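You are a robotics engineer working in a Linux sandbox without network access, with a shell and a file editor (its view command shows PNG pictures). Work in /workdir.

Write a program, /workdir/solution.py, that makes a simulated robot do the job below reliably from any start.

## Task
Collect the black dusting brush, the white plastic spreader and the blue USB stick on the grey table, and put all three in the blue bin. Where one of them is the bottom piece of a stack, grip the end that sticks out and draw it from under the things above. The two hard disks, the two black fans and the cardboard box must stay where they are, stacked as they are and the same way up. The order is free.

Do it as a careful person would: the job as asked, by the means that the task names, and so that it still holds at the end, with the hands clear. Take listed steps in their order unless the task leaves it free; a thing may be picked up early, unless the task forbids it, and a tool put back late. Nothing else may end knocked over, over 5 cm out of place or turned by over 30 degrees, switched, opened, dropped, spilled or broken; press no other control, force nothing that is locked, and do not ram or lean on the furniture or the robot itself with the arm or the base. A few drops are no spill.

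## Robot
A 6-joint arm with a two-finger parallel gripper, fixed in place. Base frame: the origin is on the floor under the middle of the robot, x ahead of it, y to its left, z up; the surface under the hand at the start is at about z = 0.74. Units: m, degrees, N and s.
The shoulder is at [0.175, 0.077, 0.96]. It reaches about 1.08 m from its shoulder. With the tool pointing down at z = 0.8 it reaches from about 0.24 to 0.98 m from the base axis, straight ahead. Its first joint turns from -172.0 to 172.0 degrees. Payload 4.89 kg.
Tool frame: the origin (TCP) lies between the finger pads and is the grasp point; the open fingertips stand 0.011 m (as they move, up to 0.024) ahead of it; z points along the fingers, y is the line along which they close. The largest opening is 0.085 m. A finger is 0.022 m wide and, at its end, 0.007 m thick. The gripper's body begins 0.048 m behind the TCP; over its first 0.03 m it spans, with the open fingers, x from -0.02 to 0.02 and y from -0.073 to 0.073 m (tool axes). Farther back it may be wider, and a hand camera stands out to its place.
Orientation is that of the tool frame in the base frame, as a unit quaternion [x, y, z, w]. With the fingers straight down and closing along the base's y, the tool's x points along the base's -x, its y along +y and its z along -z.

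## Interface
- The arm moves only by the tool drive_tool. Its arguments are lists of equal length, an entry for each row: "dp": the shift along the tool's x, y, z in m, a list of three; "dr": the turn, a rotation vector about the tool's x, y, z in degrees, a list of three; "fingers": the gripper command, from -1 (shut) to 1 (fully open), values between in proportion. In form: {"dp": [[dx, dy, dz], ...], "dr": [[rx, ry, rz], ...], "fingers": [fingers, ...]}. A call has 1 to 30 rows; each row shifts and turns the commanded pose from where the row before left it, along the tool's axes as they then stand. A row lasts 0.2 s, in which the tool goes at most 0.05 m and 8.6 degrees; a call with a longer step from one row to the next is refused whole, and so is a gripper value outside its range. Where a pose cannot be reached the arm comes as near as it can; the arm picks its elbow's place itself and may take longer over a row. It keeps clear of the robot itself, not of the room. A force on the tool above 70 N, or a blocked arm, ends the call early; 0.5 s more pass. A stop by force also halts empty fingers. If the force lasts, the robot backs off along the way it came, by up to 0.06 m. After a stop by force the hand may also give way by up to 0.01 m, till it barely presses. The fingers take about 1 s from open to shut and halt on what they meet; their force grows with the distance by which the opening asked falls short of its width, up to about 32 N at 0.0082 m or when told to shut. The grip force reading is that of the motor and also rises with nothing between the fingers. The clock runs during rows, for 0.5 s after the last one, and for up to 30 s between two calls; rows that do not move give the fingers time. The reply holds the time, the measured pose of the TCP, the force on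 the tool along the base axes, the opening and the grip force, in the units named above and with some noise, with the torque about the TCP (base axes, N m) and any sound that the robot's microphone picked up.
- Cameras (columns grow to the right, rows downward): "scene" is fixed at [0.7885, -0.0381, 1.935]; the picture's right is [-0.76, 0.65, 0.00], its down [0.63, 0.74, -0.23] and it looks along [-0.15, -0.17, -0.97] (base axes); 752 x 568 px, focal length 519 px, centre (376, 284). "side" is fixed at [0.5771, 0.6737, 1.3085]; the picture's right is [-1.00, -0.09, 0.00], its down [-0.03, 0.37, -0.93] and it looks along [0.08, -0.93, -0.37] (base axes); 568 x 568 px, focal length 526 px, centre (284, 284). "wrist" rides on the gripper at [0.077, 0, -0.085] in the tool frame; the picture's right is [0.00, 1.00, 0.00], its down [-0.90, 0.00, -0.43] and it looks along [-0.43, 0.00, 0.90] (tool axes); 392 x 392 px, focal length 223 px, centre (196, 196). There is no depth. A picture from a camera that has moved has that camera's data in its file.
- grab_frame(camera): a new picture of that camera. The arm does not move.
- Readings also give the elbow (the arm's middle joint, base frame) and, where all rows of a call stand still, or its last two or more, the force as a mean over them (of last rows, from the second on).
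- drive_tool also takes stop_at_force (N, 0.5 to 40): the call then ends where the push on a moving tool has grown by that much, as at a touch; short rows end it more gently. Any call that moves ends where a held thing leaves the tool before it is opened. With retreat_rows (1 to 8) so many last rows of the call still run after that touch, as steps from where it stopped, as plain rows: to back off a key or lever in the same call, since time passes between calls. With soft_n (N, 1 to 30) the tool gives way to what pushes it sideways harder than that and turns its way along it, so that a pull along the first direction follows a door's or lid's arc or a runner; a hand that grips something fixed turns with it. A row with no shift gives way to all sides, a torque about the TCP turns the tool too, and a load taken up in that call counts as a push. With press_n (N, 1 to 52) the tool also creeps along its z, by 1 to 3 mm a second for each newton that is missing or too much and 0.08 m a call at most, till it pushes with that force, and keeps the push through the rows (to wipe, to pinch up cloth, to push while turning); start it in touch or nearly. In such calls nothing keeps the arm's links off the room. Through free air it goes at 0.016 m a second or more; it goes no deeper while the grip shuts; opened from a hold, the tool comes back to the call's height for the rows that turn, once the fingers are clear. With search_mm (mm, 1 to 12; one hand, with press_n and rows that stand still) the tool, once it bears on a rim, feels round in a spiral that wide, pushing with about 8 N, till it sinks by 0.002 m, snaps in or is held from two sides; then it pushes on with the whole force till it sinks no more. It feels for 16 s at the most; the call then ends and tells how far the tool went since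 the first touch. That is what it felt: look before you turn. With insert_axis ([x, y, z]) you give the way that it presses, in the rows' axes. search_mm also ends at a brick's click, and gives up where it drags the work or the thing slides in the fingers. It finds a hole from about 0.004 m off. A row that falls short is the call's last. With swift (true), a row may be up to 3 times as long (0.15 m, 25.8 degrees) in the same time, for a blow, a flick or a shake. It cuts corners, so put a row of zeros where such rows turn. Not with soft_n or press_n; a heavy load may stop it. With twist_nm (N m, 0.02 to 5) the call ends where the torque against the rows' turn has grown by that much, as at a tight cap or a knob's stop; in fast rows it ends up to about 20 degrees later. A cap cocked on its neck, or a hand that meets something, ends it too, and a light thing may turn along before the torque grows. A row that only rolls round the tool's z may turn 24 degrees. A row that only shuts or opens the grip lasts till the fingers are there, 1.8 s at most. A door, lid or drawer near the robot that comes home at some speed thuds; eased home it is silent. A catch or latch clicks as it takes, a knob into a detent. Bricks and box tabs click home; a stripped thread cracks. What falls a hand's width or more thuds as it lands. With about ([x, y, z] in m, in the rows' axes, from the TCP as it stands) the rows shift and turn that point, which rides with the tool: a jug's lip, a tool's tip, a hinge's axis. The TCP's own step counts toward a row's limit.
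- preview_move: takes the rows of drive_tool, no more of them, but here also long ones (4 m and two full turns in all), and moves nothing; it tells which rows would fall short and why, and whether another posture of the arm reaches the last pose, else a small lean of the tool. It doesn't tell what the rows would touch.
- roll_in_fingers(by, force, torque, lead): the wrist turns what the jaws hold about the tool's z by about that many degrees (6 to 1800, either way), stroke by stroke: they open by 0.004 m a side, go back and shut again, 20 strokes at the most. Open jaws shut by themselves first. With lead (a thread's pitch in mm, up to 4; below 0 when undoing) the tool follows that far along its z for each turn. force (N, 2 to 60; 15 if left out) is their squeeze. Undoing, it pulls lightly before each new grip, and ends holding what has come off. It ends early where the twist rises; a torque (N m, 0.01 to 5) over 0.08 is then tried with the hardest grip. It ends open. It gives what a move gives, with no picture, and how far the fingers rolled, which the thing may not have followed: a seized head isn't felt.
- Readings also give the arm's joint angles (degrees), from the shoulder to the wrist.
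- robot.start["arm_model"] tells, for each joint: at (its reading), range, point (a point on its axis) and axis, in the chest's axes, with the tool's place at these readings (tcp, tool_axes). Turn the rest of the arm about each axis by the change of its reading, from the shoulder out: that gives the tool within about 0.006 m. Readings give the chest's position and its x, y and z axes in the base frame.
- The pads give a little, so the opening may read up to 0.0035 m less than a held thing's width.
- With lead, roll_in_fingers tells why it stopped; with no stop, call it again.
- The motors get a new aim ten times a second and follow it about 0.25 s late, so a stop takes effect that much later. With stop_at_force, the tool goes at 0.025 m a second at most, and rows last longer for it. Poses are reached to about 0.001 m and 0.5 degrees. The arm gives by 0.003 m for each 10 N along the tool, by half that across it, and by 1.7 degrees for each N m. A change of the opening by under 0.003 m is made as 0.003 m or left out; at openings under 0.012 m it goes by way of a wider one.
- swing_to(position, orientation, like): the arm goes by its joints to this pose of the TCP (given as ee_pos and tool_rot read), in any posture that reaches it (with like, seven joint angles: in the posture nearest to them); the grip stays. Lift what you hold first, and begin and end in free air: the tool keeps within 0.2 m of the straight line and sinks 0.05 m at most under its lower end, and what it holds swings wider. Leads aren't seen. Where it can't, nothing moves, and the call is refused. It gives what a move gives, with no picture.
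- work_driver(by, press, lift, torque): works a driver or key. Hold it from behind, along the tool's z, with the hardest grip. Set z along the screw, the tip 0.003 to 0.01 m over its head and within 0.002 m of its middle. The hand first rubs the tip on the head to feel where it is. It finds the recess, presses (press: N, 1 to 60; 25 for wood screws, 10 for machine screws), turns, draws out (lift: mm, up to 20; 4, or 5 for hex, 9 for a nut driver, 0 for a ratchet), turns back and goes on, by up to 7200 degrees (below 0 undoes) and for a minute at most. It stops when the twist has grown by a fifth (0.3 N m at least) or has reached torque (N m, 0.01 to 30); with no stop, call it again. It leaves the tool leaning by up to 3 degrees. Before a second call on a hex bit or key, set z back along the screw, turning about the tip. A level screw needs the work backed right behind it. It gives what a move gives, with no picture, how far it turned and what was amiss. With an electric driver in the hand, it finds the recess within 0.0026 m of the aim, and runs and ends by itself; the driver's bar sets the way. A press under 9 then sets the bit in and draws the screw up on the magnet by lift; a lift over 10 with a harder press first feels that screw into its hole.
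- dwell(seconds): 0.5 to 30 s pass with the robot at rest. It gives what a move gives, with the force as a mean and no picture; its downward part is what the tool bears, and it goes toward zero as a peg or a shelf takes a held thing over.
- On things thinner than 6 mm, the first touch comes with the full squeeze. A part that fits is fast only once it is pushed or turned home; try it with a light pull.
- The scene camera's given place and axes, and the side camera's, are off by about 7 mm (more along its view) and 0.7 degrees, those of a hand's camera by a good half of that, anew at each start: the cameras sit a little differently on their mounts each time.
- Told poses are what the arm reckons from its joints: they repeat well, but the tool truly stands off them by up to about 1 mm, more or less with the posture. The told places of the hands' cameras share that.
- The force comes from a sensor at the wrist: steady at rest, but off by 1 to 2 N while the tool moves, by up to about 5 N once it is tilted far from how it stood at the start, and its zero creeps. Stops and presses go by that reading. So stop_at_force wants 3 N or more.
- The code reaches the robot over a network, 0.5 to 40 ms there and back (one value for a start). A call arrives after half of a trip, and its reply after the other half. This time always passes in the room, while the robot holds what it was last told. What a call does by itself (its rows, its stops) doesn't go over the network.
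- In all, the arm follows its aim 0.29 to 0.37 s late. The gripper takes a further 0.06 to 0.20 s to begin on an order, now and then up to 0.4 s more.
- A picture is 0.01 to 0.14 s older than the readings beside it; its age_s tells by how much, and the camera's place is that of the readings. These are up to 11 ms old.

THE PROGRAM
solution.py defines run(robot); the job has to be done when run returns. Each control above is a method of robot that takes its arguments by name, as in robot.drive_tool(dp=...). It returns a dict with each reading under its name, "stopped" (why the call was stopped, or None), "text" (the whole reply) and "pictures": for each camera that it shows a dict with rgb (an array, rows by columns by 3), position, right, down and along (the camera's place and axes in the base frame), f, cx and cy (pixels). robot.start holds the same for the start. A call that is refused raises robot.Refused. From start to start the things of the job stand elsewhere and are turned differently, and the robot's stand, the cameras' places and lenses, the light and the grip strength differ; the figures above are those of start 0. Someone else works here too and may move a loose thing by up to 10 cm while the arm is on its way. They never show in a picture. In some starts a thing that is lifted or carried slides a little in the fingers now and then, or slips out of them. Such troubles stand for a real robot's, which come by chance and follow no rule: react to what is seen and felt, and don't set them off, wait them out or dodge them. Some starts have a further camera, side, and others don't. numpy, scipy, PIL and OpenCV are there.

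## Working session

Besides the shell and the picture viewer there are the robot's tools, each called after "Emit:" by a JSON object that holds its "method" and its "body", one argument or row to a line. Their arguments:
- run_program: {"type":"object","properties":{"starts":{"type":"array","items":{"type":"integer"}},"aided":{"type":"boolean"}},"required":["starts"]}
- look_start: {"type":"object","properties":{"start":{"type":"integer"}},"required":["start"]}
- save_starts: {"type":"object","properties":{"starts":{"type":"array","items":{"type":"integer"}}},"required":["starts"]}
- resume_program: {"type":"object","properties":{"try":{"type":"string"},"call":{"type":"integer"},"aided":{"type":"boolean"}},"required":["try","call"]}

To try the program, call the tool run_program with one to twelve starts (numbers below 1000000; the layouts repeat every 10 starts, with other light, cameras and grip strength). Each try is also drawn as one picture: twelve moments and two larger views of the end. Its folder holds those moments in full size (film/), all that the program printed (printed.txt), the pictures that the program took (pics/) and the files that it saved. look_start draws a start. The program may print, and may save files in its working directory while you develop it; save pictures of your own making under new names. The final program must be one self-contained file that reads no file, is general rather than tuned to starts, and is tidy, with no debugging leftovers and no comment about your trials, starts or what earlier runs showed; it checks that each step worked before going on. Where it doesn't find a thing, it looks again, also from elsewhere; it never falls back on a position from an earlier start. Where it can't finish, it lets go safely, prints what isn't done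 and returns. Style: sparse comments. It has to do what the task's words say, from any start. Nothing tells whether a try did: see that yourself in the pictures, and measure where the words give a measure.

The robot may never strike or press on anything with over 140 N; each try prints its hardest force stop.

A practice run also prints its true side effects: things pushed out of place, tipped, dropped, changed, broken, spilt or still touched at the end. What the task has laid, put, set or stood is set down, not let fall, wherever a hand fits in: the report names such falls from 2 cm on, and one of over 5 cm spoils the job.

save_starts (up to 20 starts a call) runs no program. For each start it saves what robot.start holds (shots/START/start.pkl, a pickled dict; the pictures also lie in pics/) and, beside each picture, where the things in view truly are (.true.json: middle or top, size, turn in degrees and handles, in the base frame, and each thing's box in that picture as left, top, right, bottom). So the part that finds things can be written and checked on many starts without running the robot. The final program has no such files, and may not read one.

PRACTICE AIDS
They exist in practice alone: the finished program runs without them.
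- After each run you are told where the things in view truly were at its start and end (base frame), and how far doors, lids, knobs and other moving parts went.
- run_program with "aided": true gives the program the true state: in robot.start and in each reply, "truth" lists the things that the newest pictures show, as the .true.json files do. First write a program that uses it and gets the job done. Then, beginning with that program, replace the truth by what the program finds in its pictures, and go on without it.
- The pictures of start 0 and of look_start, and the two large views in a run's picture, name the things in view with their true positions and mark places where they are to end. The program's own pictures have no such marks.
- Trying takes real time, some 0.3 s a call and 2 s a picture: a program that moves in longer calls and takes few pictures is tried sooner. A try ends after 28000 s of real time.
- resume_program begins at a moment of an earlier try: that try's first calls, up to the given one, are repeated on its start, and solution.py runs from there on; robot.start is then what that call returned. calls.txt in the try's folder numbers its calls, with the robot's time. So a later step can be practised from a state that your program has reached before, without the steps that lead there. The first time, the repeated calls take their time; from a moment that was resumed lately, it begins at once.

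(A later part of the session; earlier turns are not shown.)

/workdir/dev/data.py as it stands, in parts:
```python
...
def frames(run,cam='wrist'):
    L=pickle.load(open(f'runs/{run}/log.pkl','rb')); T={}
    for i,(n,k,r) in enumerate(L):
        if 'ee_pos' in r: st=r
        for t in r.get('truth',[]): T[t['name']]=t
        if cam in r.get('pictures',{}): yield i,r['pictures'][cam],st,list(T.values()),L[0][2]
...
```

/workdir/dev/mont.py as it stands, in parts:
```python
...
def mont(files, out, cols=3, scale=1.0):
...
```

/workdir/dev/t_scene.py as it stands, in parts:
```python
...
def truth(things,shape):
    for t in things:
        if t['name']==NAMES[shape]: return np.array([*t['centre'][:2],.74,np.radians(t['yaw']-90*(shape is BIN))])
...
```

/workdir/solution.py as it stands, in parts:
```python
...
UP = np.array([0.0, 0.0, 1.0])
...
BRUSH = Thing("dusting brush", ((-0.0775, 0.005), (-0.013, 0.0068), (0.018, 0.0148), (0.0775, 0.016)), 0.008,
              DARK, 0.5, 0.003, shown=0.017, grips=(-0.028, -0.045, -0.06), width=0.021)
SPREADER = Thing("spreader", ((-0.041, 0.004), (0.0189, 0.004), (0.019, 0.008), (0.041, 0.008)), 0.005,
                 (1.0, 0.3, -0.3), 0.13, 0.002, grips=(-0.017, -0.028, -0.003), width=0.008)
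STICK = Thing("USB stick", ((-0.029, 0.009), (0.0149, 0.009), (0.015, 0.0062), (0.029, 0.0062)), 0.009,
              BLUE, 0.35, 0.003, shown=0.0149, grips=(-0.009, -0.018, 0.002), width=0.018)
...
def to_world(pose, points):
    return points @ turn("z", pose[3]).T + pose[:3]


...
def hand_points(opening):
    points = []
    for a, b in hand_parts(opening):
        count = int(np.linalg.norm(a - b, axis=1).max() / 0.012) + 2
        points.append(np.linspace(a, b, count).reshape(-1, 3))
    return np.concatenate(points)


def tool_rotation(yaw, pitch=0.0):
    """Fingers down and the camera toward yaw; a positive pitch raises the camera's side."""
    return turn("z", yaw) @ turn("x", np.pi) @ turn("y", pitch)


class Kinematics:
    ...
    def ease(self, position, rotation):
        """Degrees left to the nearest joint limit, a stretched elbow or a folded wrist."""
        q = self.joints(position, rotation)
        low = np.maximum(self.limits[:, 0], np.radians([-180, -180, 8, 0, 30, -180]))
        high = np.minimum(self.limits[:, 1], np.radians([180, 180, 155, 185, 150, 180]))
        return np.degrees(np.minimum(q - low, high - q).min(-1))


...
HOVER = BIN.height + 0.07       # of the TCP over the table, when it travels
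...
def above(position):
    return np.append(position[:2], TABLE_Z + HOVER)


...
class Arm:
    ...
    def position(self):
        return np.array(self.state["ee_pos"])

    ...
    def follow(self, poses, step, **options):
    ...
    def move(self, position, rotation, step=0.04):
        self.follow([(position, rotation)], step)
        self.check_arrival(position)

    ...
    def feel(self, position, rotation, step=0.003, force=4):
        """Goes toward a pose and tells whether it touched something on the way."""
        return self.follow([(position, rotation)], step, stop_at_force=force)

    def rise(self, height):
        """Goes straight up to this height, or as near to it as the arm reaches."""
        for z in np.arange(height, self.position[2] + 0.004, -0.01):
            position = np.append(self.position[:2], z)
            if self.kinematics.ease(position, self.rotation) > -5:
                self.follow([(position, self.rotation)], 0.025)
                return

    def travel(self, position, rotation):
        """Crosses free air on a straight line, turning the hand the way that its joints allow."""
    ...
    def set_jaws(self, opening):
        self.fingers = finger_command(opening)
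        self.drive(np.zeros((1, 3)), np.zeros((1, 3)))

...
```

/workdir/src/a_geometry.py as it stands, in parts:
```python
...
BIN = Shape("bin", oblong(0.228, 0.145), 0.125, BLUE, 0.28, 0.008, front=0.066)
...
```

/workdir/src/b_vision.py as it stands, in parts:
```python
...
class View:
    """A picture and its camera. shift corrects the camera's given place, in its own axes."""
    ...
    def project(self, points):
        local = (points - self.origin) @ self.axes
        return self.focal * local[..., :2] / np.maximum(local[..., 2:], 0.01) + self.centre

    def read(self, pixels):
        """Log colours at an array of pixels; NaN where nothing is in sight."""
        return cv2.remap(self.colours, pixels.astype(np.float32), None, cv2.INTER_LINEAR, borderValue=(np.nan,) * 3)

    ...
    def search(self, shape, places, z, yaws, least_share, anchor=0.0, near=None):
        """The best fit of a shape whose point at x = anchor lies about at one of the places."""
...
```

Emit:
{"method": "run_program", "body": {
  "starts": [10,11,12,13],
  "aided": true
}}

```text
start 10: the program ran to its end; ended at 113 s after 60 calls; force stops 0; side effects: none; picture: runs/006_start10/film.png
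truly, at the start (base frame, m): dusting brush middle [0.692, -0.467, 0.744], turned -135.0 degrees; blue spares bin middle [0.955, -0.114, 0.802], turned -87.0 degrees; paste spreader middle [0.53, -0.29, 0.743], turned -135.0 degrees; usb stick middle [0.403, -0.559, 0.744], turned -135.0 degrees; white-tagged hard disk middle [0.601, -0.559, 0.779], turned -135.0 degrees; yellow-tagged hard disk middle [0.601, -0.558, 0.753], turned -135.0 degrees; large case fan middle [0.474, -0.346, 0.753], turned -135.0 degrees; small case fan middle [0.474, -0.347, 0.776], turned -135.0 degrees; boxed dvd drive middle [0.318, -0.643, 0.767], turned -135.0 degrees; computer mouse middle [0.601, -0.106, 0.759], turned -135.0 degrees
truly, at the end (base frame, m): dusting brush middle [0.932, -0.119, 0.748], turned 144.0 degrees; blue spares bin middle [0.955, -0.114, 0.802], turned -87.0 degrees; paste spreader middle [0.53, -0.29, 0.743], turned -135.0 degrees; usb stick middle [0.97, -0.097, 0.748], turned -133.0 degrees; white-tagged hard disk middle [0.601, -0.559, 0.779], turned -135.0 degrees; yellow-tagged hard disk middle [0.601, -0.558, 0.753], turned -135.0 degrees; large case fan middle [0.474, -0.346, 0.753], turned -135.0 degrees; small case fan middle [0.474, -0.347, 0.776], turned -135.0 degrees; boxed dvd drive middle [0.318, -0.643, 0.767], turned -135.0 degrees; computer mouse middle [0.601, -0.106, 0.759], turned -135.0 degrees
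truly, parts that move: small fan rotor turns from 0 (shut) to 360 (open) degrees: 0 at the start, 0 to 0 on the way, 0 at the end; large fan rotor turns from 0 (shut) to 360 (open) degrees: 0 at the start, 0 to 0 on the way, 0 at the end

start 11: the program ran to its end; ended at 211 s after 133 calls; force stops 0; side effects: dust brush was dropped, not set down; dusting brush was let fall 25 cm into its place; picture: runs/006_start11/film.png
truly, at the start (base frame, m): dusting brush middle [0.763, -0.467, 0.744], turned -135.0 degrees; blue spares bin middle [1.011, -0.114, 0.802], turned 34.0 degrees; paste spreader middle [0.601, -0.29, 0.743], turned -135.0 degrees; usb stick middle [0.474, -0.559, 0.744], turned -135.0 degrees; white-tagged hard disk middle [0.672, -0.559, 0.779], turned -135.0 degrees; yellow-tagged hard disk middle [0.671, -0.558, 0.753], turned -135.0 degrees; large case fan middle [0.544, -0.346, 0.753], turned -135.0 degrees; small case fan middle [0.544, -0.347, 0.776], turned -135.0 degrees; boxed dvd drive middle [0.389, -0.643, 0.767], turned -135.0 degrees
truly, at the end (base frame, m): dusting brush middle [0.86, -0.009, 0.744], turned -142.0 degrees; blue spares bin middle [1.011, -0.115, 0.802], turned 34.0 degrees; paste spreader middle [1.009, -0.092, 0.746], turned -167.0 degrees; usb stick middle [1.047, -0.124, 0.748], turned 14.0 degrees; white-tagged hard disk middle [0.672, -0.559, 0.779], turned -135.0 degrees; yellow-tagged hard disk middle [0.671, -0.558, 0.753], turned -135.0 degrees; large case fan middle [0.544, -0.348, 0.752], turned -135.0 degrees; small case fan middle [0.543, -0.348, 0.775], turned -135.0 degrees; boxed dvd drive middle [0.389, -0.643, 0.767], turned -135.0 degrees; computer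 mouse middle [0.672, -0.106, 0.759], turned -135.0 degrees
truly, parts that move: small fan rotor turns from 0 (shut) to 360 (open) degrees: 0 at the start, 0 to 0 on the way, 0 at the end; large fan rotor turns from 0 (shut) to 360 (open) degrees: 0 at the start, 0 to 0.1 on the way, 0.1 at the end
USB stick: it is not in the fingers; trying again
USB stick: the arm fell short (stopped in row 5: the held thing left the tool; the commanded pose is now the measured one); trying again
dusting brush: the bin has moved; trying again
dusting brush: the bin is not where it was seen; trying again
dusting brush: the bin is not where it was seen; trying again
dusting brush: the bin is not where it was seen; trying again
dusting brush: the bin is not where it was seen; trying again
dusting brush: the bin is not where it was seen; trying again
dusting brush: the bin is not where it was seen; trying again
dusting brush: the bin is not where it was seen; trying again
dusting brush: the bin is not where it was seen; trying again
dusting brush: the bin is not where it was seen; trying again
Not done: the dusting brush is not in the bin, as the bin is not where it was seen.

start 12: the program ran to its end; ended at 256 s after 125 calls; force stops 0; side effects: spreader was dropped, not set down; paste spreader was let fall 17 cm into its place; picture: runs/006_start12/film.png
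truly, at the start (base frame, m): dusting brush middle [0.692, -0.397, 0.744], turned -135.0 degrees; blue spares bin middle [0.969, -0.132, 0.802], turned -51.0 degrees; paste spreader middle [0.53, -0.22, 0.743], turned -135.0 degrees; usb stick middle [0.403, -0.488, 0.744], turned -135.0 degrees; white-tagged hard disk middle [0.601, -0.488, 0.779], turned -135.0 degrees; yellow-tagged hard disk middle [0.601, -0.487, 0.753], turned -135.0 degrees; large case fan middle [0.474, -0.276, 0.753], turned -135.0 degrees; small case fan middle [0.474, -0.276, 0.776], turned -135.0 degrees; boxed dvd drive middle [0.318, -0.573, 0.767], turned -135.0 degrees; small fan rotor middle [0.474, -0.276, 0.777], turned to 0.0 degrees (shut 0.0, open 360.0); large fan rotor middle [0.474, -0.276, 0.754], turned to 0.0 degrees (shut 0.0, open 360.0); computer mouse middle [0.601, -0.035, 0.759], turned -135.0 degrees
truly, at the end (base frame, m): dusting brush middle [0.974, -0.135, 0.757], turned 77.0 degrees; blue spares bin middle [0.97, -0.132, 0.802], turned -51.0 degrees; paste spreader middle [1.016, -0.112, 0.747], turned 156.0 degrees; usb stick middle [0.984, -0.151, 0.748], turned 120.0 degrees; white-tagged hard disk middle [0.601, -0.488, 0.779], turned -135.0 degrees; yellow-tagged hard disk middle [0.601, -0.487, 0.753], turned -135.0 degrees; large case fan middle [0.473, -0.275, 0.752], turned -134.0 degrees; small case fan middle [0.473, -0.276, 0.775], turned -134.0 degrees; boxed dvd drive middle [0.318, -0.573, 0.767], turned -135.0 degrees; computer mouse middle [0.601, -0.035, 0.759], turned -135.0 degrees
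truly, parts that move: small fan rotor turns from 0 (shut) to 360 (open) degrees: 0 at the start, 0 to 0 on the way, 0 at the end; large fan rotor turns from 0 (shut) to 360 (open) degrees: 0 at the start, 0 to 0 on the way, 0 at the end
USB stick: it is no longer between the fingers; trying again
spreader: the arm fell short (stopped in row 16: the held thing left the tool; the commanded pose is now the measured one); trying again
dusting brush: it is not in the fingers; trying again
dusting brush: it is not in the fingers; trying again

start 13: the program ran to its end; ended at 160 s after 76 calls; force stops 0; side effects: none; picture: runs/006_start13/film.png
truly, at the start (base frame, m): dusting brush middle [0.763, -0.397, 0.744], turned -135.0 degrees; blue spares bin middle [0.929, 0.03, 0.802], turned -94.0 degrees; paste spreader middle [0.601, -0.22, 0.743], turned -135.0 degrees; usb stick middle [0.474, -0.488, 0.744], turned -135.0 degrees; white-tagged hard disk middle [0.672, -0.488, 0.779], turned -135.0 degrees; yellow-tagged hard disk middle [0.671, -0.487, 0.753], turned -135.0 degrees; large case fan middle [0.544, -0.276, 0.753], turned -135.0 degrees; small case fan middle [0.544, -0.276, 0.776], turned -135.0 degrees; boxed dvd drive middle [0.389, -0.573, 0.767], turned -135.0 degrees; small fan rotor middle [0.544, -0.276, 0.777], turned to 0.0 degrees (shut 0.0, open 360.0); large fan rotor middle [0.544, -0.276, 0.754], turned to 0.0 degrees (shut 0.0, open 360.0)
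truly, at the end (base frame, m): dusting brush middle [0.947, 0.035, 0.757], turned -36.0 degrees; blue spares bin middle [0.93, 0.031, 0.802], turned -94.0 degrees; paste spreader middle [0.892, 0.013, 0.746], turned 143.0 degrees; usb stick middle [0.947, 0.046, 0.748], turned -139.0 degrees; white-tagged hard disk middle [0.672, -0.488, 0.779], turned -135.0 degrees; yellow-tagged hard disk middle [0.671, -0.487, 0.753], turned -135.0 degrees; large case fan middle [0.544, -0.277, 0.752], turned -135.0 degrees; small case fan middle [0.543, -0.278, 0.775], turned -136.0 degrees; boxed dvd drive middle [0.389, -0.573, 0.767], turned -135.0 degrees; computer mouse middle [0.672, -0.035, 0.759], turned -135.0 degrees
truly, parts that move: small fan rotor turns from 0 (shut) to 360 (open) degrees: 0 at the start, 0 to 0 on the way, -0 at the end; large fan rotor turns from 0 (shut) to 360 (open) degrees: 0 at the start, -0.1 to 0 on the way, -0.1 at the end
```

```bash
cd /workdir && cat > dev/brief.py <<'E'
import sys,re
f,a,b,keep=sys.argv[1],int(sys.argv[2]),int(sys.argv[3]),sys.argv[4].split(',')
pat=sys.argv[5] if len(sys.argv)>5 else '.'
n=0
for l in open(f'runs/{f}/dev.txt'):
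    m=re.match(r'(\d+) ',l)
    if m: n=int(m.group(1))
    if a<=n<=b and re.search(pat,l):
        l=re.sub(r'(dus|pas|usb|blu)\[[^\]]*\]\S*',lambda m:m.group(0) if m.group(1) in keep else '',l.rstrip())
        print(re.sub(r' +',' ',l).replace(', ',',').replace("grab_frame {'camera': ",'pic ').replace('stopped in row','stop')[:170])
E
python dev/brief.py 006_start10 0 34 x 'fit|pads|pick|SETB|grab'; grep cpu runs/006*/dev.txt
```

```text
2 pic 'scene'} 
 fit S table [0.638,-0.419,0.74,0.782] 0.81/0.98 wide
 fit S bin [0.963,-0.13,0.74,3.193] 0.95/1.00 wide err 8 -16 -0 dz 0
 fit S box [0.329,-0.658,0.74,0.772] 0.86/1.00 wide err 11 -15 -1 dz 0
 fit S fans [0.492,-0.367,0.74,0.746] 0.80/1.00 wide err 18 -21 -2 dz -1
 fit S disks [0.609,-0.572,0.74,3.923] 0.95/1.00 wide err 8 -14 -0 dz 13
4 pic 'wrist'} 
 pads [ 3.1 0.4 -17.9] 0.79
 fit W bin [0.955,-0.112,0.74,3.191] 0.93/1.00 near err -0 2 -0 dz 0
 fit W bin [0.95,-0.113,0.74,6.326] 0.74/1.00 near err -5 1 179 dz 0
 fit S stick [0.413,-0.572,0.74,3.936] 0.88/0.91 wide err 10 -13 0 dz 0
 pick ([-0.009,-0.0,0.027],[-0.96,0.0,0.28],0.022,0.014,0.0,0.6)
7 pic 'wrist'} 
 pads [ 4.6 0.6 -17.3] 0.73
 fit W box [0.317,-0.643,0.74,0.781] 0.86/0.41 near err -1 0 -0 dz 0
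 fit W fans [0.482,-0.354,0.74,0.809] 0.76/0.68 near err 8 -8 1 dz -1
 fit W disks [0.601,-0.56,0.74,3.911] 0.96/1.00 near err 0 -2 -1 dz 13
 fit W stick [0.404,-0.558,0.74,3.996] 0.81/1.00 wide err 1 1 4 dz 0
 pick ([-0.009,-0.0,0.027],[-0.96,0.0,0.28],0.022,0.012,0.0,0.6)
9 pic 'wrist'} 
 pads [ 4.2 0.6 -17.6] 0.74
 fit W box [0.317,-0.643,0.74,0.781] 0.87/0.41 near err -1 0 -0 dz 0
 fit W fans [0.485,-0.354,0.74,0.772] 0.76/0.68 near err 11 -8 -1 dz -1
 fit W disks [0.601,-0.56,0.74,3.911] 0.95/0.91 near err 0 -2 -1 dz 13
 fit W stick [0.404,-0.558,0.74,3.977] 0.80/1.00 wide err 1 1 3 dz 0
 pick ([-0.009,-0.0,0.027],[-0.96,0.0,0.28],0.022,0.012,0.0,0.6)
13 pic 'wrist'} 
 fit W stick [0.402,-0.558,0.74,3.931] 0.90/0.91 near err -1 1 0 dz 0
20 pic 'scene'} 
22 pic 'wrist'} 
 fit W bin [0.956,-0.111,0.74,3.185] 0.91/0.57 near err 1 3 -1 dz 0
28 pic 'scene'} 
 fit S spreader [1.136,-0.07,0.74,5.548] 0.71/0.77 wide err 606 220 93 dz -1
 pick None
30 pic 'wrist'} 
 pads [ 4.4 1.3 -16.5] 0.52
 fit W bin [0.954,-0.109,0.74,3.185] 0.92/0.86 near err -1 5 -1 dz -1
 fit W spreader [0.722,-0.374,0.74,4.345] 0.47/0.37 wide err 192 -84 24 dz -1
32 pic 'wrist'} 
 pads [ 4.6 0.9 -17.3] 0.81
 fit W bin [0.957,-0.113,0.74,3.189] 0.94/1.00 near err 2 1 -0 dz -1
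 fit W bin [0.96,-0.113,0.74,6.323] 0.75/1.00 near err 5 1 179 dz -1
 fit W spreader [0.975,-0.09,0.744,4.031] 0.69/1.00 wide err 445 200 6 dz 3
34 pic 'scene'} 
 fit S brush [0.7,-0.485,0.74,3.927] 0.89/0.89 wide err 8 -18 -0 dz 0
 pick ([-0.028,-0.0,0.027],[-0.96,0.0,0.28],0.022,0.022,0.0,0.6)
runs/006_start10/dev.txt:cpu 18
runs/006_start11/dev.txt:cpu 30
runs/006_start12/dev.txt:cpu 32
runs/006_start13/dev.txt:cpu 19
```

```bash
cd /workdir && grep -n -B12 -A10 'SETBACK the arm fell' runs/006_start12/dev.txt | sed -E 's/(dus|usb|blu)\[[^]]*\]\S*//g' | cut -c1-190; grep -B8 -A8 'SETBACK the bin has moved' runs/006_start11/dev.txt | sed -E 's/(pas|usb)\[[^]]*\]\S*//g' | cut -c1-190
```

```text
90-46 grab_frame {'camera': 'wrist'}   pas[0.53, -0.22, 0.743]-135/0 
91-  fit W spreader [0.531, -0.22, 0.74, 3.92] 0.93/0.65 near err 1 0 -0 dz -1
92-47 102.0 rows 3  [0.5431, -0.2075, 0.7793] [-0.3, 0.5, 0.0] 0.0304 0.2     pas[0.53, -0.22, 0.743]-135/0 
93-48 104.4 rows 13 G [0.543, -0.2075, 0.7646] [-0.5, 0.0, 0.3] 0.0304 0.0 stopped in row 9: the force on the tool changed by as much a    pas[0.53, -0.22, 0.743]-135/0 
94-49 105.6 rows 3  [0.543, -0.2074, 0.7656] [-0.1, 0.1, 0.1] 0.0304 0.0     pas[0.53, -0.22, 0.743]-135/0 
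95-50 107.0 rows 1  [0.5431, -0.2085, 0.7666] [-0.1, 0.0, -0.5] 0.008 43.1     pas[0.53, -0.22, 0.743]-136/0 
96-51 108.8 rows 6  [0.5367, -0.2127, 0.7797] [0.3, 1.0, 1.2] 0.008 42.8     pas[0.529, -0.22, 0.752]-136/14 
97-52 110.0 rows 3  [0.5673, -0.1842, 0.7794] [-0.6, -0.1, 0.3] 0.008 42.9     pas[0.559, -0.192, 0.752]-136/13 
98-53 112.4 rows 9  [0.5676, -0.1839, 0.9349] [-0.5, 0.5, 0.4] 0.008 43.1     pas[0.559, -0.191, 0.908]-136/13 
99-54 grab_frame {'camera': 'scene'}   pas[0.559, -0.191, 0.908]-136/13 
100-55 119.2 rows 30  [0.8131, -0.1538, 0.9345] [-0.1, -0.2, 0.3] 0.008 43.1     pas[0.836, -0.16, 0.918]-17/22 
101-56 122.7 rows 17  [1.0088, -0.1301, 0.9339] [-0.1, 0.3, 0.4] 0.0 34.9 stopped in row 16: the held thing left the tool; the command    pas[1.016, -0.112, 0.746]156/180 
102:  SETBACK the arm fell short (stopped in row 16: the held thing left the tool; the commanded pose is now the measured one)
103-57 124.7 rows 1  [1.0089, -0.1298, 0.9341] [0.5, 0.3, 0.9] 0.0852 0.0     pas[1.016, -0.112, 0.746]156/180 
104-58 grab_frame {'camera': 'scene'}   pas[1.016, -0.112, 0.746]156/180 
105-  fit S spreader [1.173, -0.041, 0.74, 2.553] 0.60/0.51 wide err 157 71 -10 dz -4
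106-59 126.9 rows 6  [0.9069, -0.0979, 1.0415] [-1.0, 0.2, 0.6] 0.0852 0.1     pas[1.016, -0.112, 0.746]156/180 
107-60 grab_frame {'camera': 'wrist'}   pas[1.016, -0.112, 0.746]156/180 
108-  pads [-3.5  4.9  2. ] 0.74
109-  fit W bin [0.969, -0.134, 0.74, 3.818] 0.92/1.00 near err -1 -2 -0 dz 0
110-  fit W bin [0.97, -0.132, 0.74, 6.964] 0.76/1.00 near err -0 -0 -180 dz 0
111-  fit W spreader [1.017, -0.114, 0.744, 2.723] 0.96/1.00 wide err 1 -2 0 dz 0
112-61 128.0 rows 1  [0.9071, -0.098, 1.0415] [-1.1, 0.3, 0.5] 0.0852 0.0     pas[1.016, -0.112, 0.746]156/180 
96 185.7 rows 3  [0.7829, -0.447, 0.7672] [0.0, 0.2, 0.4] 0.0429 0.1   dus[0.763, -0.467, 0.744]-135/0 blu[1.011, -0.115, 0.802]34/0  
97 187.2 rows 1  [0.7829, -0.447, 0.7673] [-0.4, 0.0, 0.7] 0.0211 33.8   dus[0.763, -0.467, 0.744]-134/0 blu[1.011, -0.115, 0.802]34/0  
98 188.6 rows 4  [0.7972, -0.4338, 0.7672] [-0.1, -1.2, 3.7] 0.0211 34.2   dus[0.777, -0.453, 0.744]-135/0 blu[1.011, -0.115, 0.802]34/0  
99 191.1 rows 9  [0.7973, -0.4342, 0.9337] [0.1, -0.6, 1.0] 0.0211 33.6   dus[0.778, -0.454, 0.91]-135/0 blu[1.011, -0.115, 0.802]34/0  
100 grab_frame {'camera': 'scene'} dus[0.778, -0.454, 0.91]-135/0 blu[1.011, -0.115, 0.802]34/0  
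101 194.4 rows 13  [1.0152, -0.0901, 0.9349] [-0.8, 1.3, 1.5] 0.0204 33.9   dus[1.025, -0.122, 0.913]-86/20 blu[1.011, -0.115, 0.802]34/0  
102 grab_frame {'camera': 'wrist'} dus[1.025, -0.122, 0.913]-86/20 blu[1.011, -0.115, 0.802]34/0  
  fit W bin [1.011, -0.115, 0.74, 5.286] 0.73/0.64 near err 0 -0 -1 dz 0
  SETBACK the bin has moved
103 grab_frame {'camera': 'scene'} dus[1.025, -0.122, 0.913]-86/20 blu[1.011, -0.115, 0.802]34/0  
104 196.3 rows 6  [0.9331, -0.0782, 1.0389] [0.0, 1.3, 0.9] 0.0204 33.9   dus[0.94, -0.107, 1.013]-88/17 blu[1.011, -0.115, 0.802]34/0  
105 grab_frame {'camera': 'wrist'} dus[0.94, -0.107, 1.013]-88/17 blu[1.011, -0.115, 0.802]34/0  
  fit W bin [1.009, -0.115, 0.74, 5.306] 0.63/0.95 near err -2 0 0 dz 0
  fit W bin [0.997, -0.098, 0.74, 8.431] 0.67/0.95 near err -14 17 179 dz 0
  SETBACK the bin is not where it was seen
106 grab_frame {'camera': 'scene'} dus[0.94, -0.107, 1.013]-88/17 blu[1.011, -0.115, 0.802]34/0  
107 197.6 rows 3  [0.9322, -0.0782, 1.0387] [0.1, 1.0, 0.9] 0.0204 34.1   dus[0.939, -0.108, 1.013]-88/17 blu[1.011, -0.115, 0.802]34/0  
```

```bash
cd /workdir && cat > /tmp/b.py <<'E'
exec(open('dev/data.py').read())
ims=[]
for run in ('006_start10','006_start11','006_start12','006_start13'):
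    fr=[f for f in frames(run) if f[2]['opening']>.08 and f[2]['ee_pos'][2]>1.0 and f[0]>20]
    for i,p,st,T,s0 in (fr[0],fr[-1]):
        v=View(p); u=v.project(truth(T,BIN)[:3])
        ims.append(cv2.getRectSubPix(p['rgb'],(160,160),tuple(map(float,u))))
mont(ims,'/tmp/m.png',4,2.8)
E
python /tmp/b.py
```

```text
(no output)
```

View /tmp/m.png

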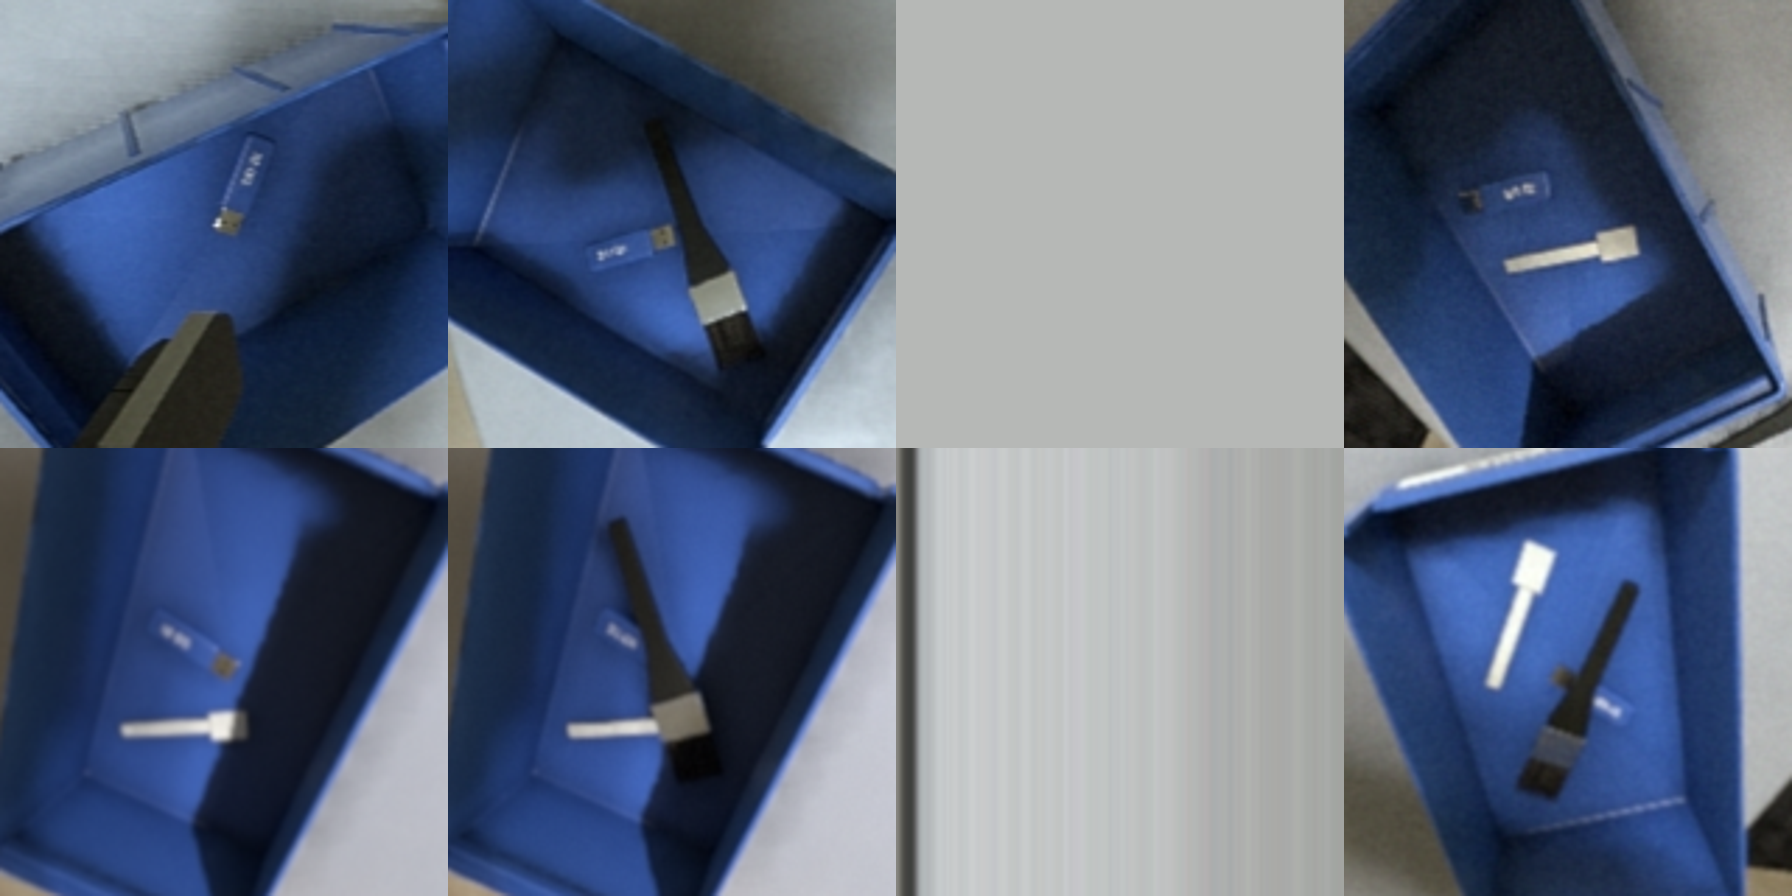

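```bash
cd /workdir && cat > dev/drag.py <<'E'


def run(robot):
    arm = Arm(robot); T = {}
    def look():
        for t in robot.grab_frame(camera='scene')['truth'] + robot.grab_frame(camera='wrist')['truth']:
            if 'yaw' in t: T[t['name']] = np.array([*t['centre'][:2], .74, np.radians(t['yaw'])])
    look()
    for thing, name, pitch, dist in ((STICK, 'usb stick', 20, .05), (BRUSH, 'dusting brush', 20, .05), (SPREADER, 'paste spreader', 0, .05), (SPREADER, 'paste spreader', 25, .04), (STICK, 'usb stick', 0, .02)):
        pose = T[name].copy(); side = (thing is SPREADER and pitch > 0) or (thing is STICK and pitch == 0)
        yaw = pose[3] + (np.pi / 2 if side else np.pi)
        R = tool_rotation(yaw, np.radians(-pitch))
        if arm.kinematics.ease(pose[:3] + .03 * UP, R) < 5: print('no ease')
        x = 0 if side or thing is BRUSH else thing.grips[0]
        pts = hand_points(0.0) @ R.T; low = pts[pts[:, 2] < pts[:, 2].min() + .001].mean(0)
        p = to_world(pose, np.array([x, 0, thing.height])) - low
        arm.set_jaws(0); arm.travel(above(p), R); arm.move(p + .01 * UP, R)
        t = arm.feel(p - .006 * UP, R, .002); dz = arm.position[2] - p[2]
        d = dist * np.array([np.cos(yaw), np.sin(yaw), 0]); p0 = arm.position
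        arm.follow([(arm.position + d, R)], .004, press_n=4)
        print(thing.name, pitch, t, round(dz, 4), 'tool', np.round(arm.position - p0, 4), arm.state['ft_force'], arm.state['stopped'], end=' ')
        arm.rise(.74 + HOVER); look()
        print('thing', np.round(T[name] - pose, 3))
E
cat src/[a-d]*.py dev/drag.py > solution.py
```

```text
(no output)
```

Emit:
{"method": "run_program", "body": {
  "starts": [10],
  "aided": true
}}

```text
start 10: the program crashed; ended at 57 s after 31 calls; force stops 0; side effects: none; picture: runs/007_start10/film.png
truly, at the start (base frame, m): dusting brush middle [0.692, -0.467, 0.744], turned -135.0 degrees; blue spares bin middle [0.955, -0.114, 0.802], turned -87.0 degrees; paste spreader middle [0.53, -0.29, 0.743], turned -135.0 degrees; usb stick middle [0.403, -0.559, 0.744], turned -135.0 degrees; white-tagged hard disk middle [0.601, -0.559, 0.779], turned -135.0 degrees; yellow-tagged hard disk middle [0.601, -0.558, 0.753], turned -135.0 degrees; large case fan middle [0.474, -0.346, 0.753], turned -135.0 degrees; small case fan middle [0.474, -0.347, 0.776], turned -135.0 degrees; boxed dvd drive middle [0.318, -0.643, 0.767], turned -135.0 degrees; computer mouse middle [0.601, -0.106, 0.759], turned -135.0 degrees
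truly, at the end (base frame, m): dusting brush middle [0.727, -0.434, 0.744], turned -134.0 degrees; blue spares bin middle [0.955, -0.114, 0.802], turned -87.0 degrees; paste spreader middle [0.565, -0.257, 0.743], turned -135.0 degrees; usb stick middle [0.437, -0.525, 0.744], turned -135.0 degrees; white-tagged hard disk middle [0.601, -0.559, 0.779], turned -135.0 degrees; yellow-tagged hard disk middle [0.601, -0.558, 0.753], turned -135.0 degrees; large case fan middle [0.508, -0.313, 0.753], turned -136.0 degrees; small case fan middle [0.508, -0.313, 0.776], turned -136.0 degrees; boxed dvd drive middle [0.318, -0.643, 0.767], turned -135.0 degrees; small fan rotor middle [0.508, -0.313, 0.777], turned to 0.0 degrees (shut 0.0, open 360.0); large fan rotor middle [0.508, -0.313, 0.754], turned to -0.1 degrees (shut 0.0, open 360.0); computer mouse middle [0.601, -0.106, 0.759], turned -135.0 degrees
truly, parts that move: small fan rotor turns from 0 (shut) to 360 (open) degrees: 0 at the start, 0 to 0 on the way, 0 at the end; large fan rotor turns from 0 (shut) to 360 (open) degrees: 0 at the start, -0.1 to 0 on the way, -0.1 at the end
USB stick 20 True -0.0003 tool [0.0343 0.0332 0.    ] [-1.8, -2.0, 8.0] None thing [0.034 0.034 0.    0.   ]
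dusting brush 20 True -0.0001 tool [ 0.0346  0.0334 -0.0002] [-0.7, -3.1, 7.3] None thing [0.035 0.033 0.    0.017]
spreader 0 True -0.0005 tool [0.035  0.0337 0.0001] [-2.2, -1.6, 4.7] None thing [0.035 0.033 0.    0.   ]
no ease
Traceback (most recent call last):
  File "solution.py", line 730, in run
    arm.set_jaws(0); arm.travel(above(p), R); arm.move(p + .01 * UP, R)
                                              ~~~~~~~~^^^^^^^^^^^^^^^^^
  File "solution.py", line 668, in move
    self.check_arrival(position)
    ~~~~~~~~~~~~~~~~~~^^^^^^^^^^
  File "solution.py", line 672, in check_arrival
    raise Setback(f"the arm fell short ({self.state['stopped']})")
<run_path>.Setback: the arm fell short (None)
```

```bash
cd /workdir && grep -h -B5 'SETBACK it is no' runs/006_start12/dev.txt | sed -E 's/(pas|blu)\[[^]]*\]\S*//g; s/, /,/g; s/ +/ /g' | cut -c1-200; echo;  grep -h -B4 -A1 -E 'SETBACK (it is not|the arm)' runs/006_start11/dev.txt | sed -E 's/(pas|blu|dus)\[[^]]*\]\S*//g; s/, /,/g; s/ +/ /g' | cut -c1-200
```

```text
10 27.3 rows 3 [0.4115,-0.4806,0.9347] [-0.8,-0.2,0.4] 0.0404 0.0 dus[0.692,-0.397,0.744]-135/0 usb[0.403,-0.488,0.744]-135/0
11 28.9 rows 5 [0.4114,-0.4812,0.8328] [0.1,-0.1,0.2] 0.0404 0.1 dus[0.692,-0.397,0.744]-135/0 usb[0.403,-0.488,0.744]-135/0
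12 32.1 rows 13 G [0.4115,-0.4812,0.7805] [-0.3,0.3,0.1] 0.0404 0.1 dus[0.692,-0.397,0.744]-135/0 usb[0.466,-0.532,0.744]-131/0
13 grab_frame {'camera': 'wrist'} dus[0.692,-0.397,0.744]-135/0 usb[0.466,-0.532,0.744]-131/0
 fit W stick [0.394,-0.476,0.74,3.916] 0.20/0.72 near err -72 56 -5 dz 0
 SETBACK it is no longer between the fingers
--
71 152.3 rows 13 G [0.7131,-0.3776,0.7639] [0.5,0.3,0.8] 0.0428 0.2 stopped in row 11: the force on the tool changed by as much dus[0.692,-0.397,0.744]-135/0 usb[0.983,-0.151,0.748]120/0
72 153.5 rows 3 [0.7131,-0.3767,0.766] [0.0,1.0,0.3] 0.0428 0.0 dus[0.692,-0.397,0.744]-135/0 usb[0.983,-0.151,0.748]120/0
73 154.9 rows 1 [0.7129,-0.3768,0.7668] [-0.5,0.8,0.2] 0.0196 43.0 dus[0.692,-0.397,0.745]-135/0 usb[0.983,-0.151,0.748]120/0
74 156.3 rows 4 [0.7279,-0.3632,0.7661] [-0.5,0.7,0.6] 0.0196 42.9 dus[0.707,-0.383,0.744]-135/0 usb[0.983,-0.151,0.748]120/0
75 157.7 rows 9 [0.7274,-0.3624,0.8723] [-0.2,0.3,-0.6] 0.0 34.6 stopped in row 5: the held thing left the tool; the commande dus[0.702,-0.388,0.744]-136/0 usb[0.983,-0.151,0.748]120/0
 SETBACK it is not in the fingers
--
90 186.4 rows 4 [0.7229,-0.3689,0.7804] [-0.1,0.6,1.0] 0.0436 0.1 dus[0.702,-0.388,0.744]-136/0 usb[0.983,-0.151,0.748]120/0
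91 189.2 rows 14 G [0.723,-0.3691,0.764] [0.0,0.3,0.8] 0.0436 0.4 stopped in row 12: the force on the tool changed by as much dus[0.702,-0.388,0.744]-136/0 usb[0.983,-0.151,0.748]120/0
92 190.4 rows 3 [0.7229,-0.3681,0.767] [-0.2,0.4,-0.3] 0.0436 0.1 dus[0.702,-0.388,0.744]-136/0 usb[0.983,-0.151,0.748]120/0
93 191.8 rows 1 [0.7226,-0.368,0.7663] [0.0,0.1,-0.2] 0.0196 42.8 dus[0.702,-0.388,0.744]-135/0 usb[0.983,-0.151,0.748]120/0
94 193.2 rows 9 [0.7221,-0.3676,0.8725] [-0.7,0.3,0.2] 0.0 31.2 stopped in row 5: the held thing left the tool; the commande dus[0.708,-0.383,0.744]-136/0 usb[0.983,-0.151,0.748]120/0
 SETBACK it is not in the fingers

15 30.9 rows 3 [0.4813,-0.5533,0.7677] [-0.5,0.9,-0.2] 0.0407 0.0 usb[0.474,-0.559,0.744]-135/0
16 32.1 rows 1 [0.4813,-0.5534,0.7677] [-0.5,1.0,-0.4] 0.0181 34.2 usb[0.475,-0.559,0.745]-135/0
17 33.6 rows 4 [0.4907,-0.5426,0.768] [-1.2,0.9,0.5] 0.0181 34.3 usb[0.484,-0.549,0.745]-135/1
18 35.7 rows 9 [0.4905,-0.5426,0.9348] [-0.5,1.0,-0.1] 0.0 22.5 stopped in row 9: the held thing left the tool; the commande usb[0.481,-0.546,0.744]-147/0
 SETBACK it is not in the fingers
19 37.8 rows 1 [0.4906,-0.5426,0.9348] [-0.2,1.0,-0.2] 0.0851 0.1 usb[0.481,-0.546,0.744]-147/0
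--
32 58.9 rows 1 [0.4905,-0.5425,0.7669] [-0.2,1.0,0.0] 0.0181 33.9 usb[0.482,-0.548,0.745]-147/0
33 61.4 rows 9 [0.4905,-0.5419,0.9355] [-0.2,1.4,0.5] 0.0181 33.4 usb[0.482,-0.547,0.913]-147/0
34 grab_frame {'camera': 'scene'} usb[0.482,-0.547,0.913]-147/0
35 63.0 rows 20 [0.6357,-0.4183,0.9356] [-0.2,1.2,1.1] 0.0 27.2 stopped in row 5: the held thing left the tool; the commande usb[0.579,-0.469,0.744]-139/0
 SETBACK the arm fell short (stopped in row 5: the held thing left the tool; the commanded pose is now the measured one)
36 65.1 rows 1 [0.6355,-0.4184,0.9356] [-1.0,0.8,1.3] 0.0851 0.0 usb[0.579,-0.469,0.744]-139/0
```

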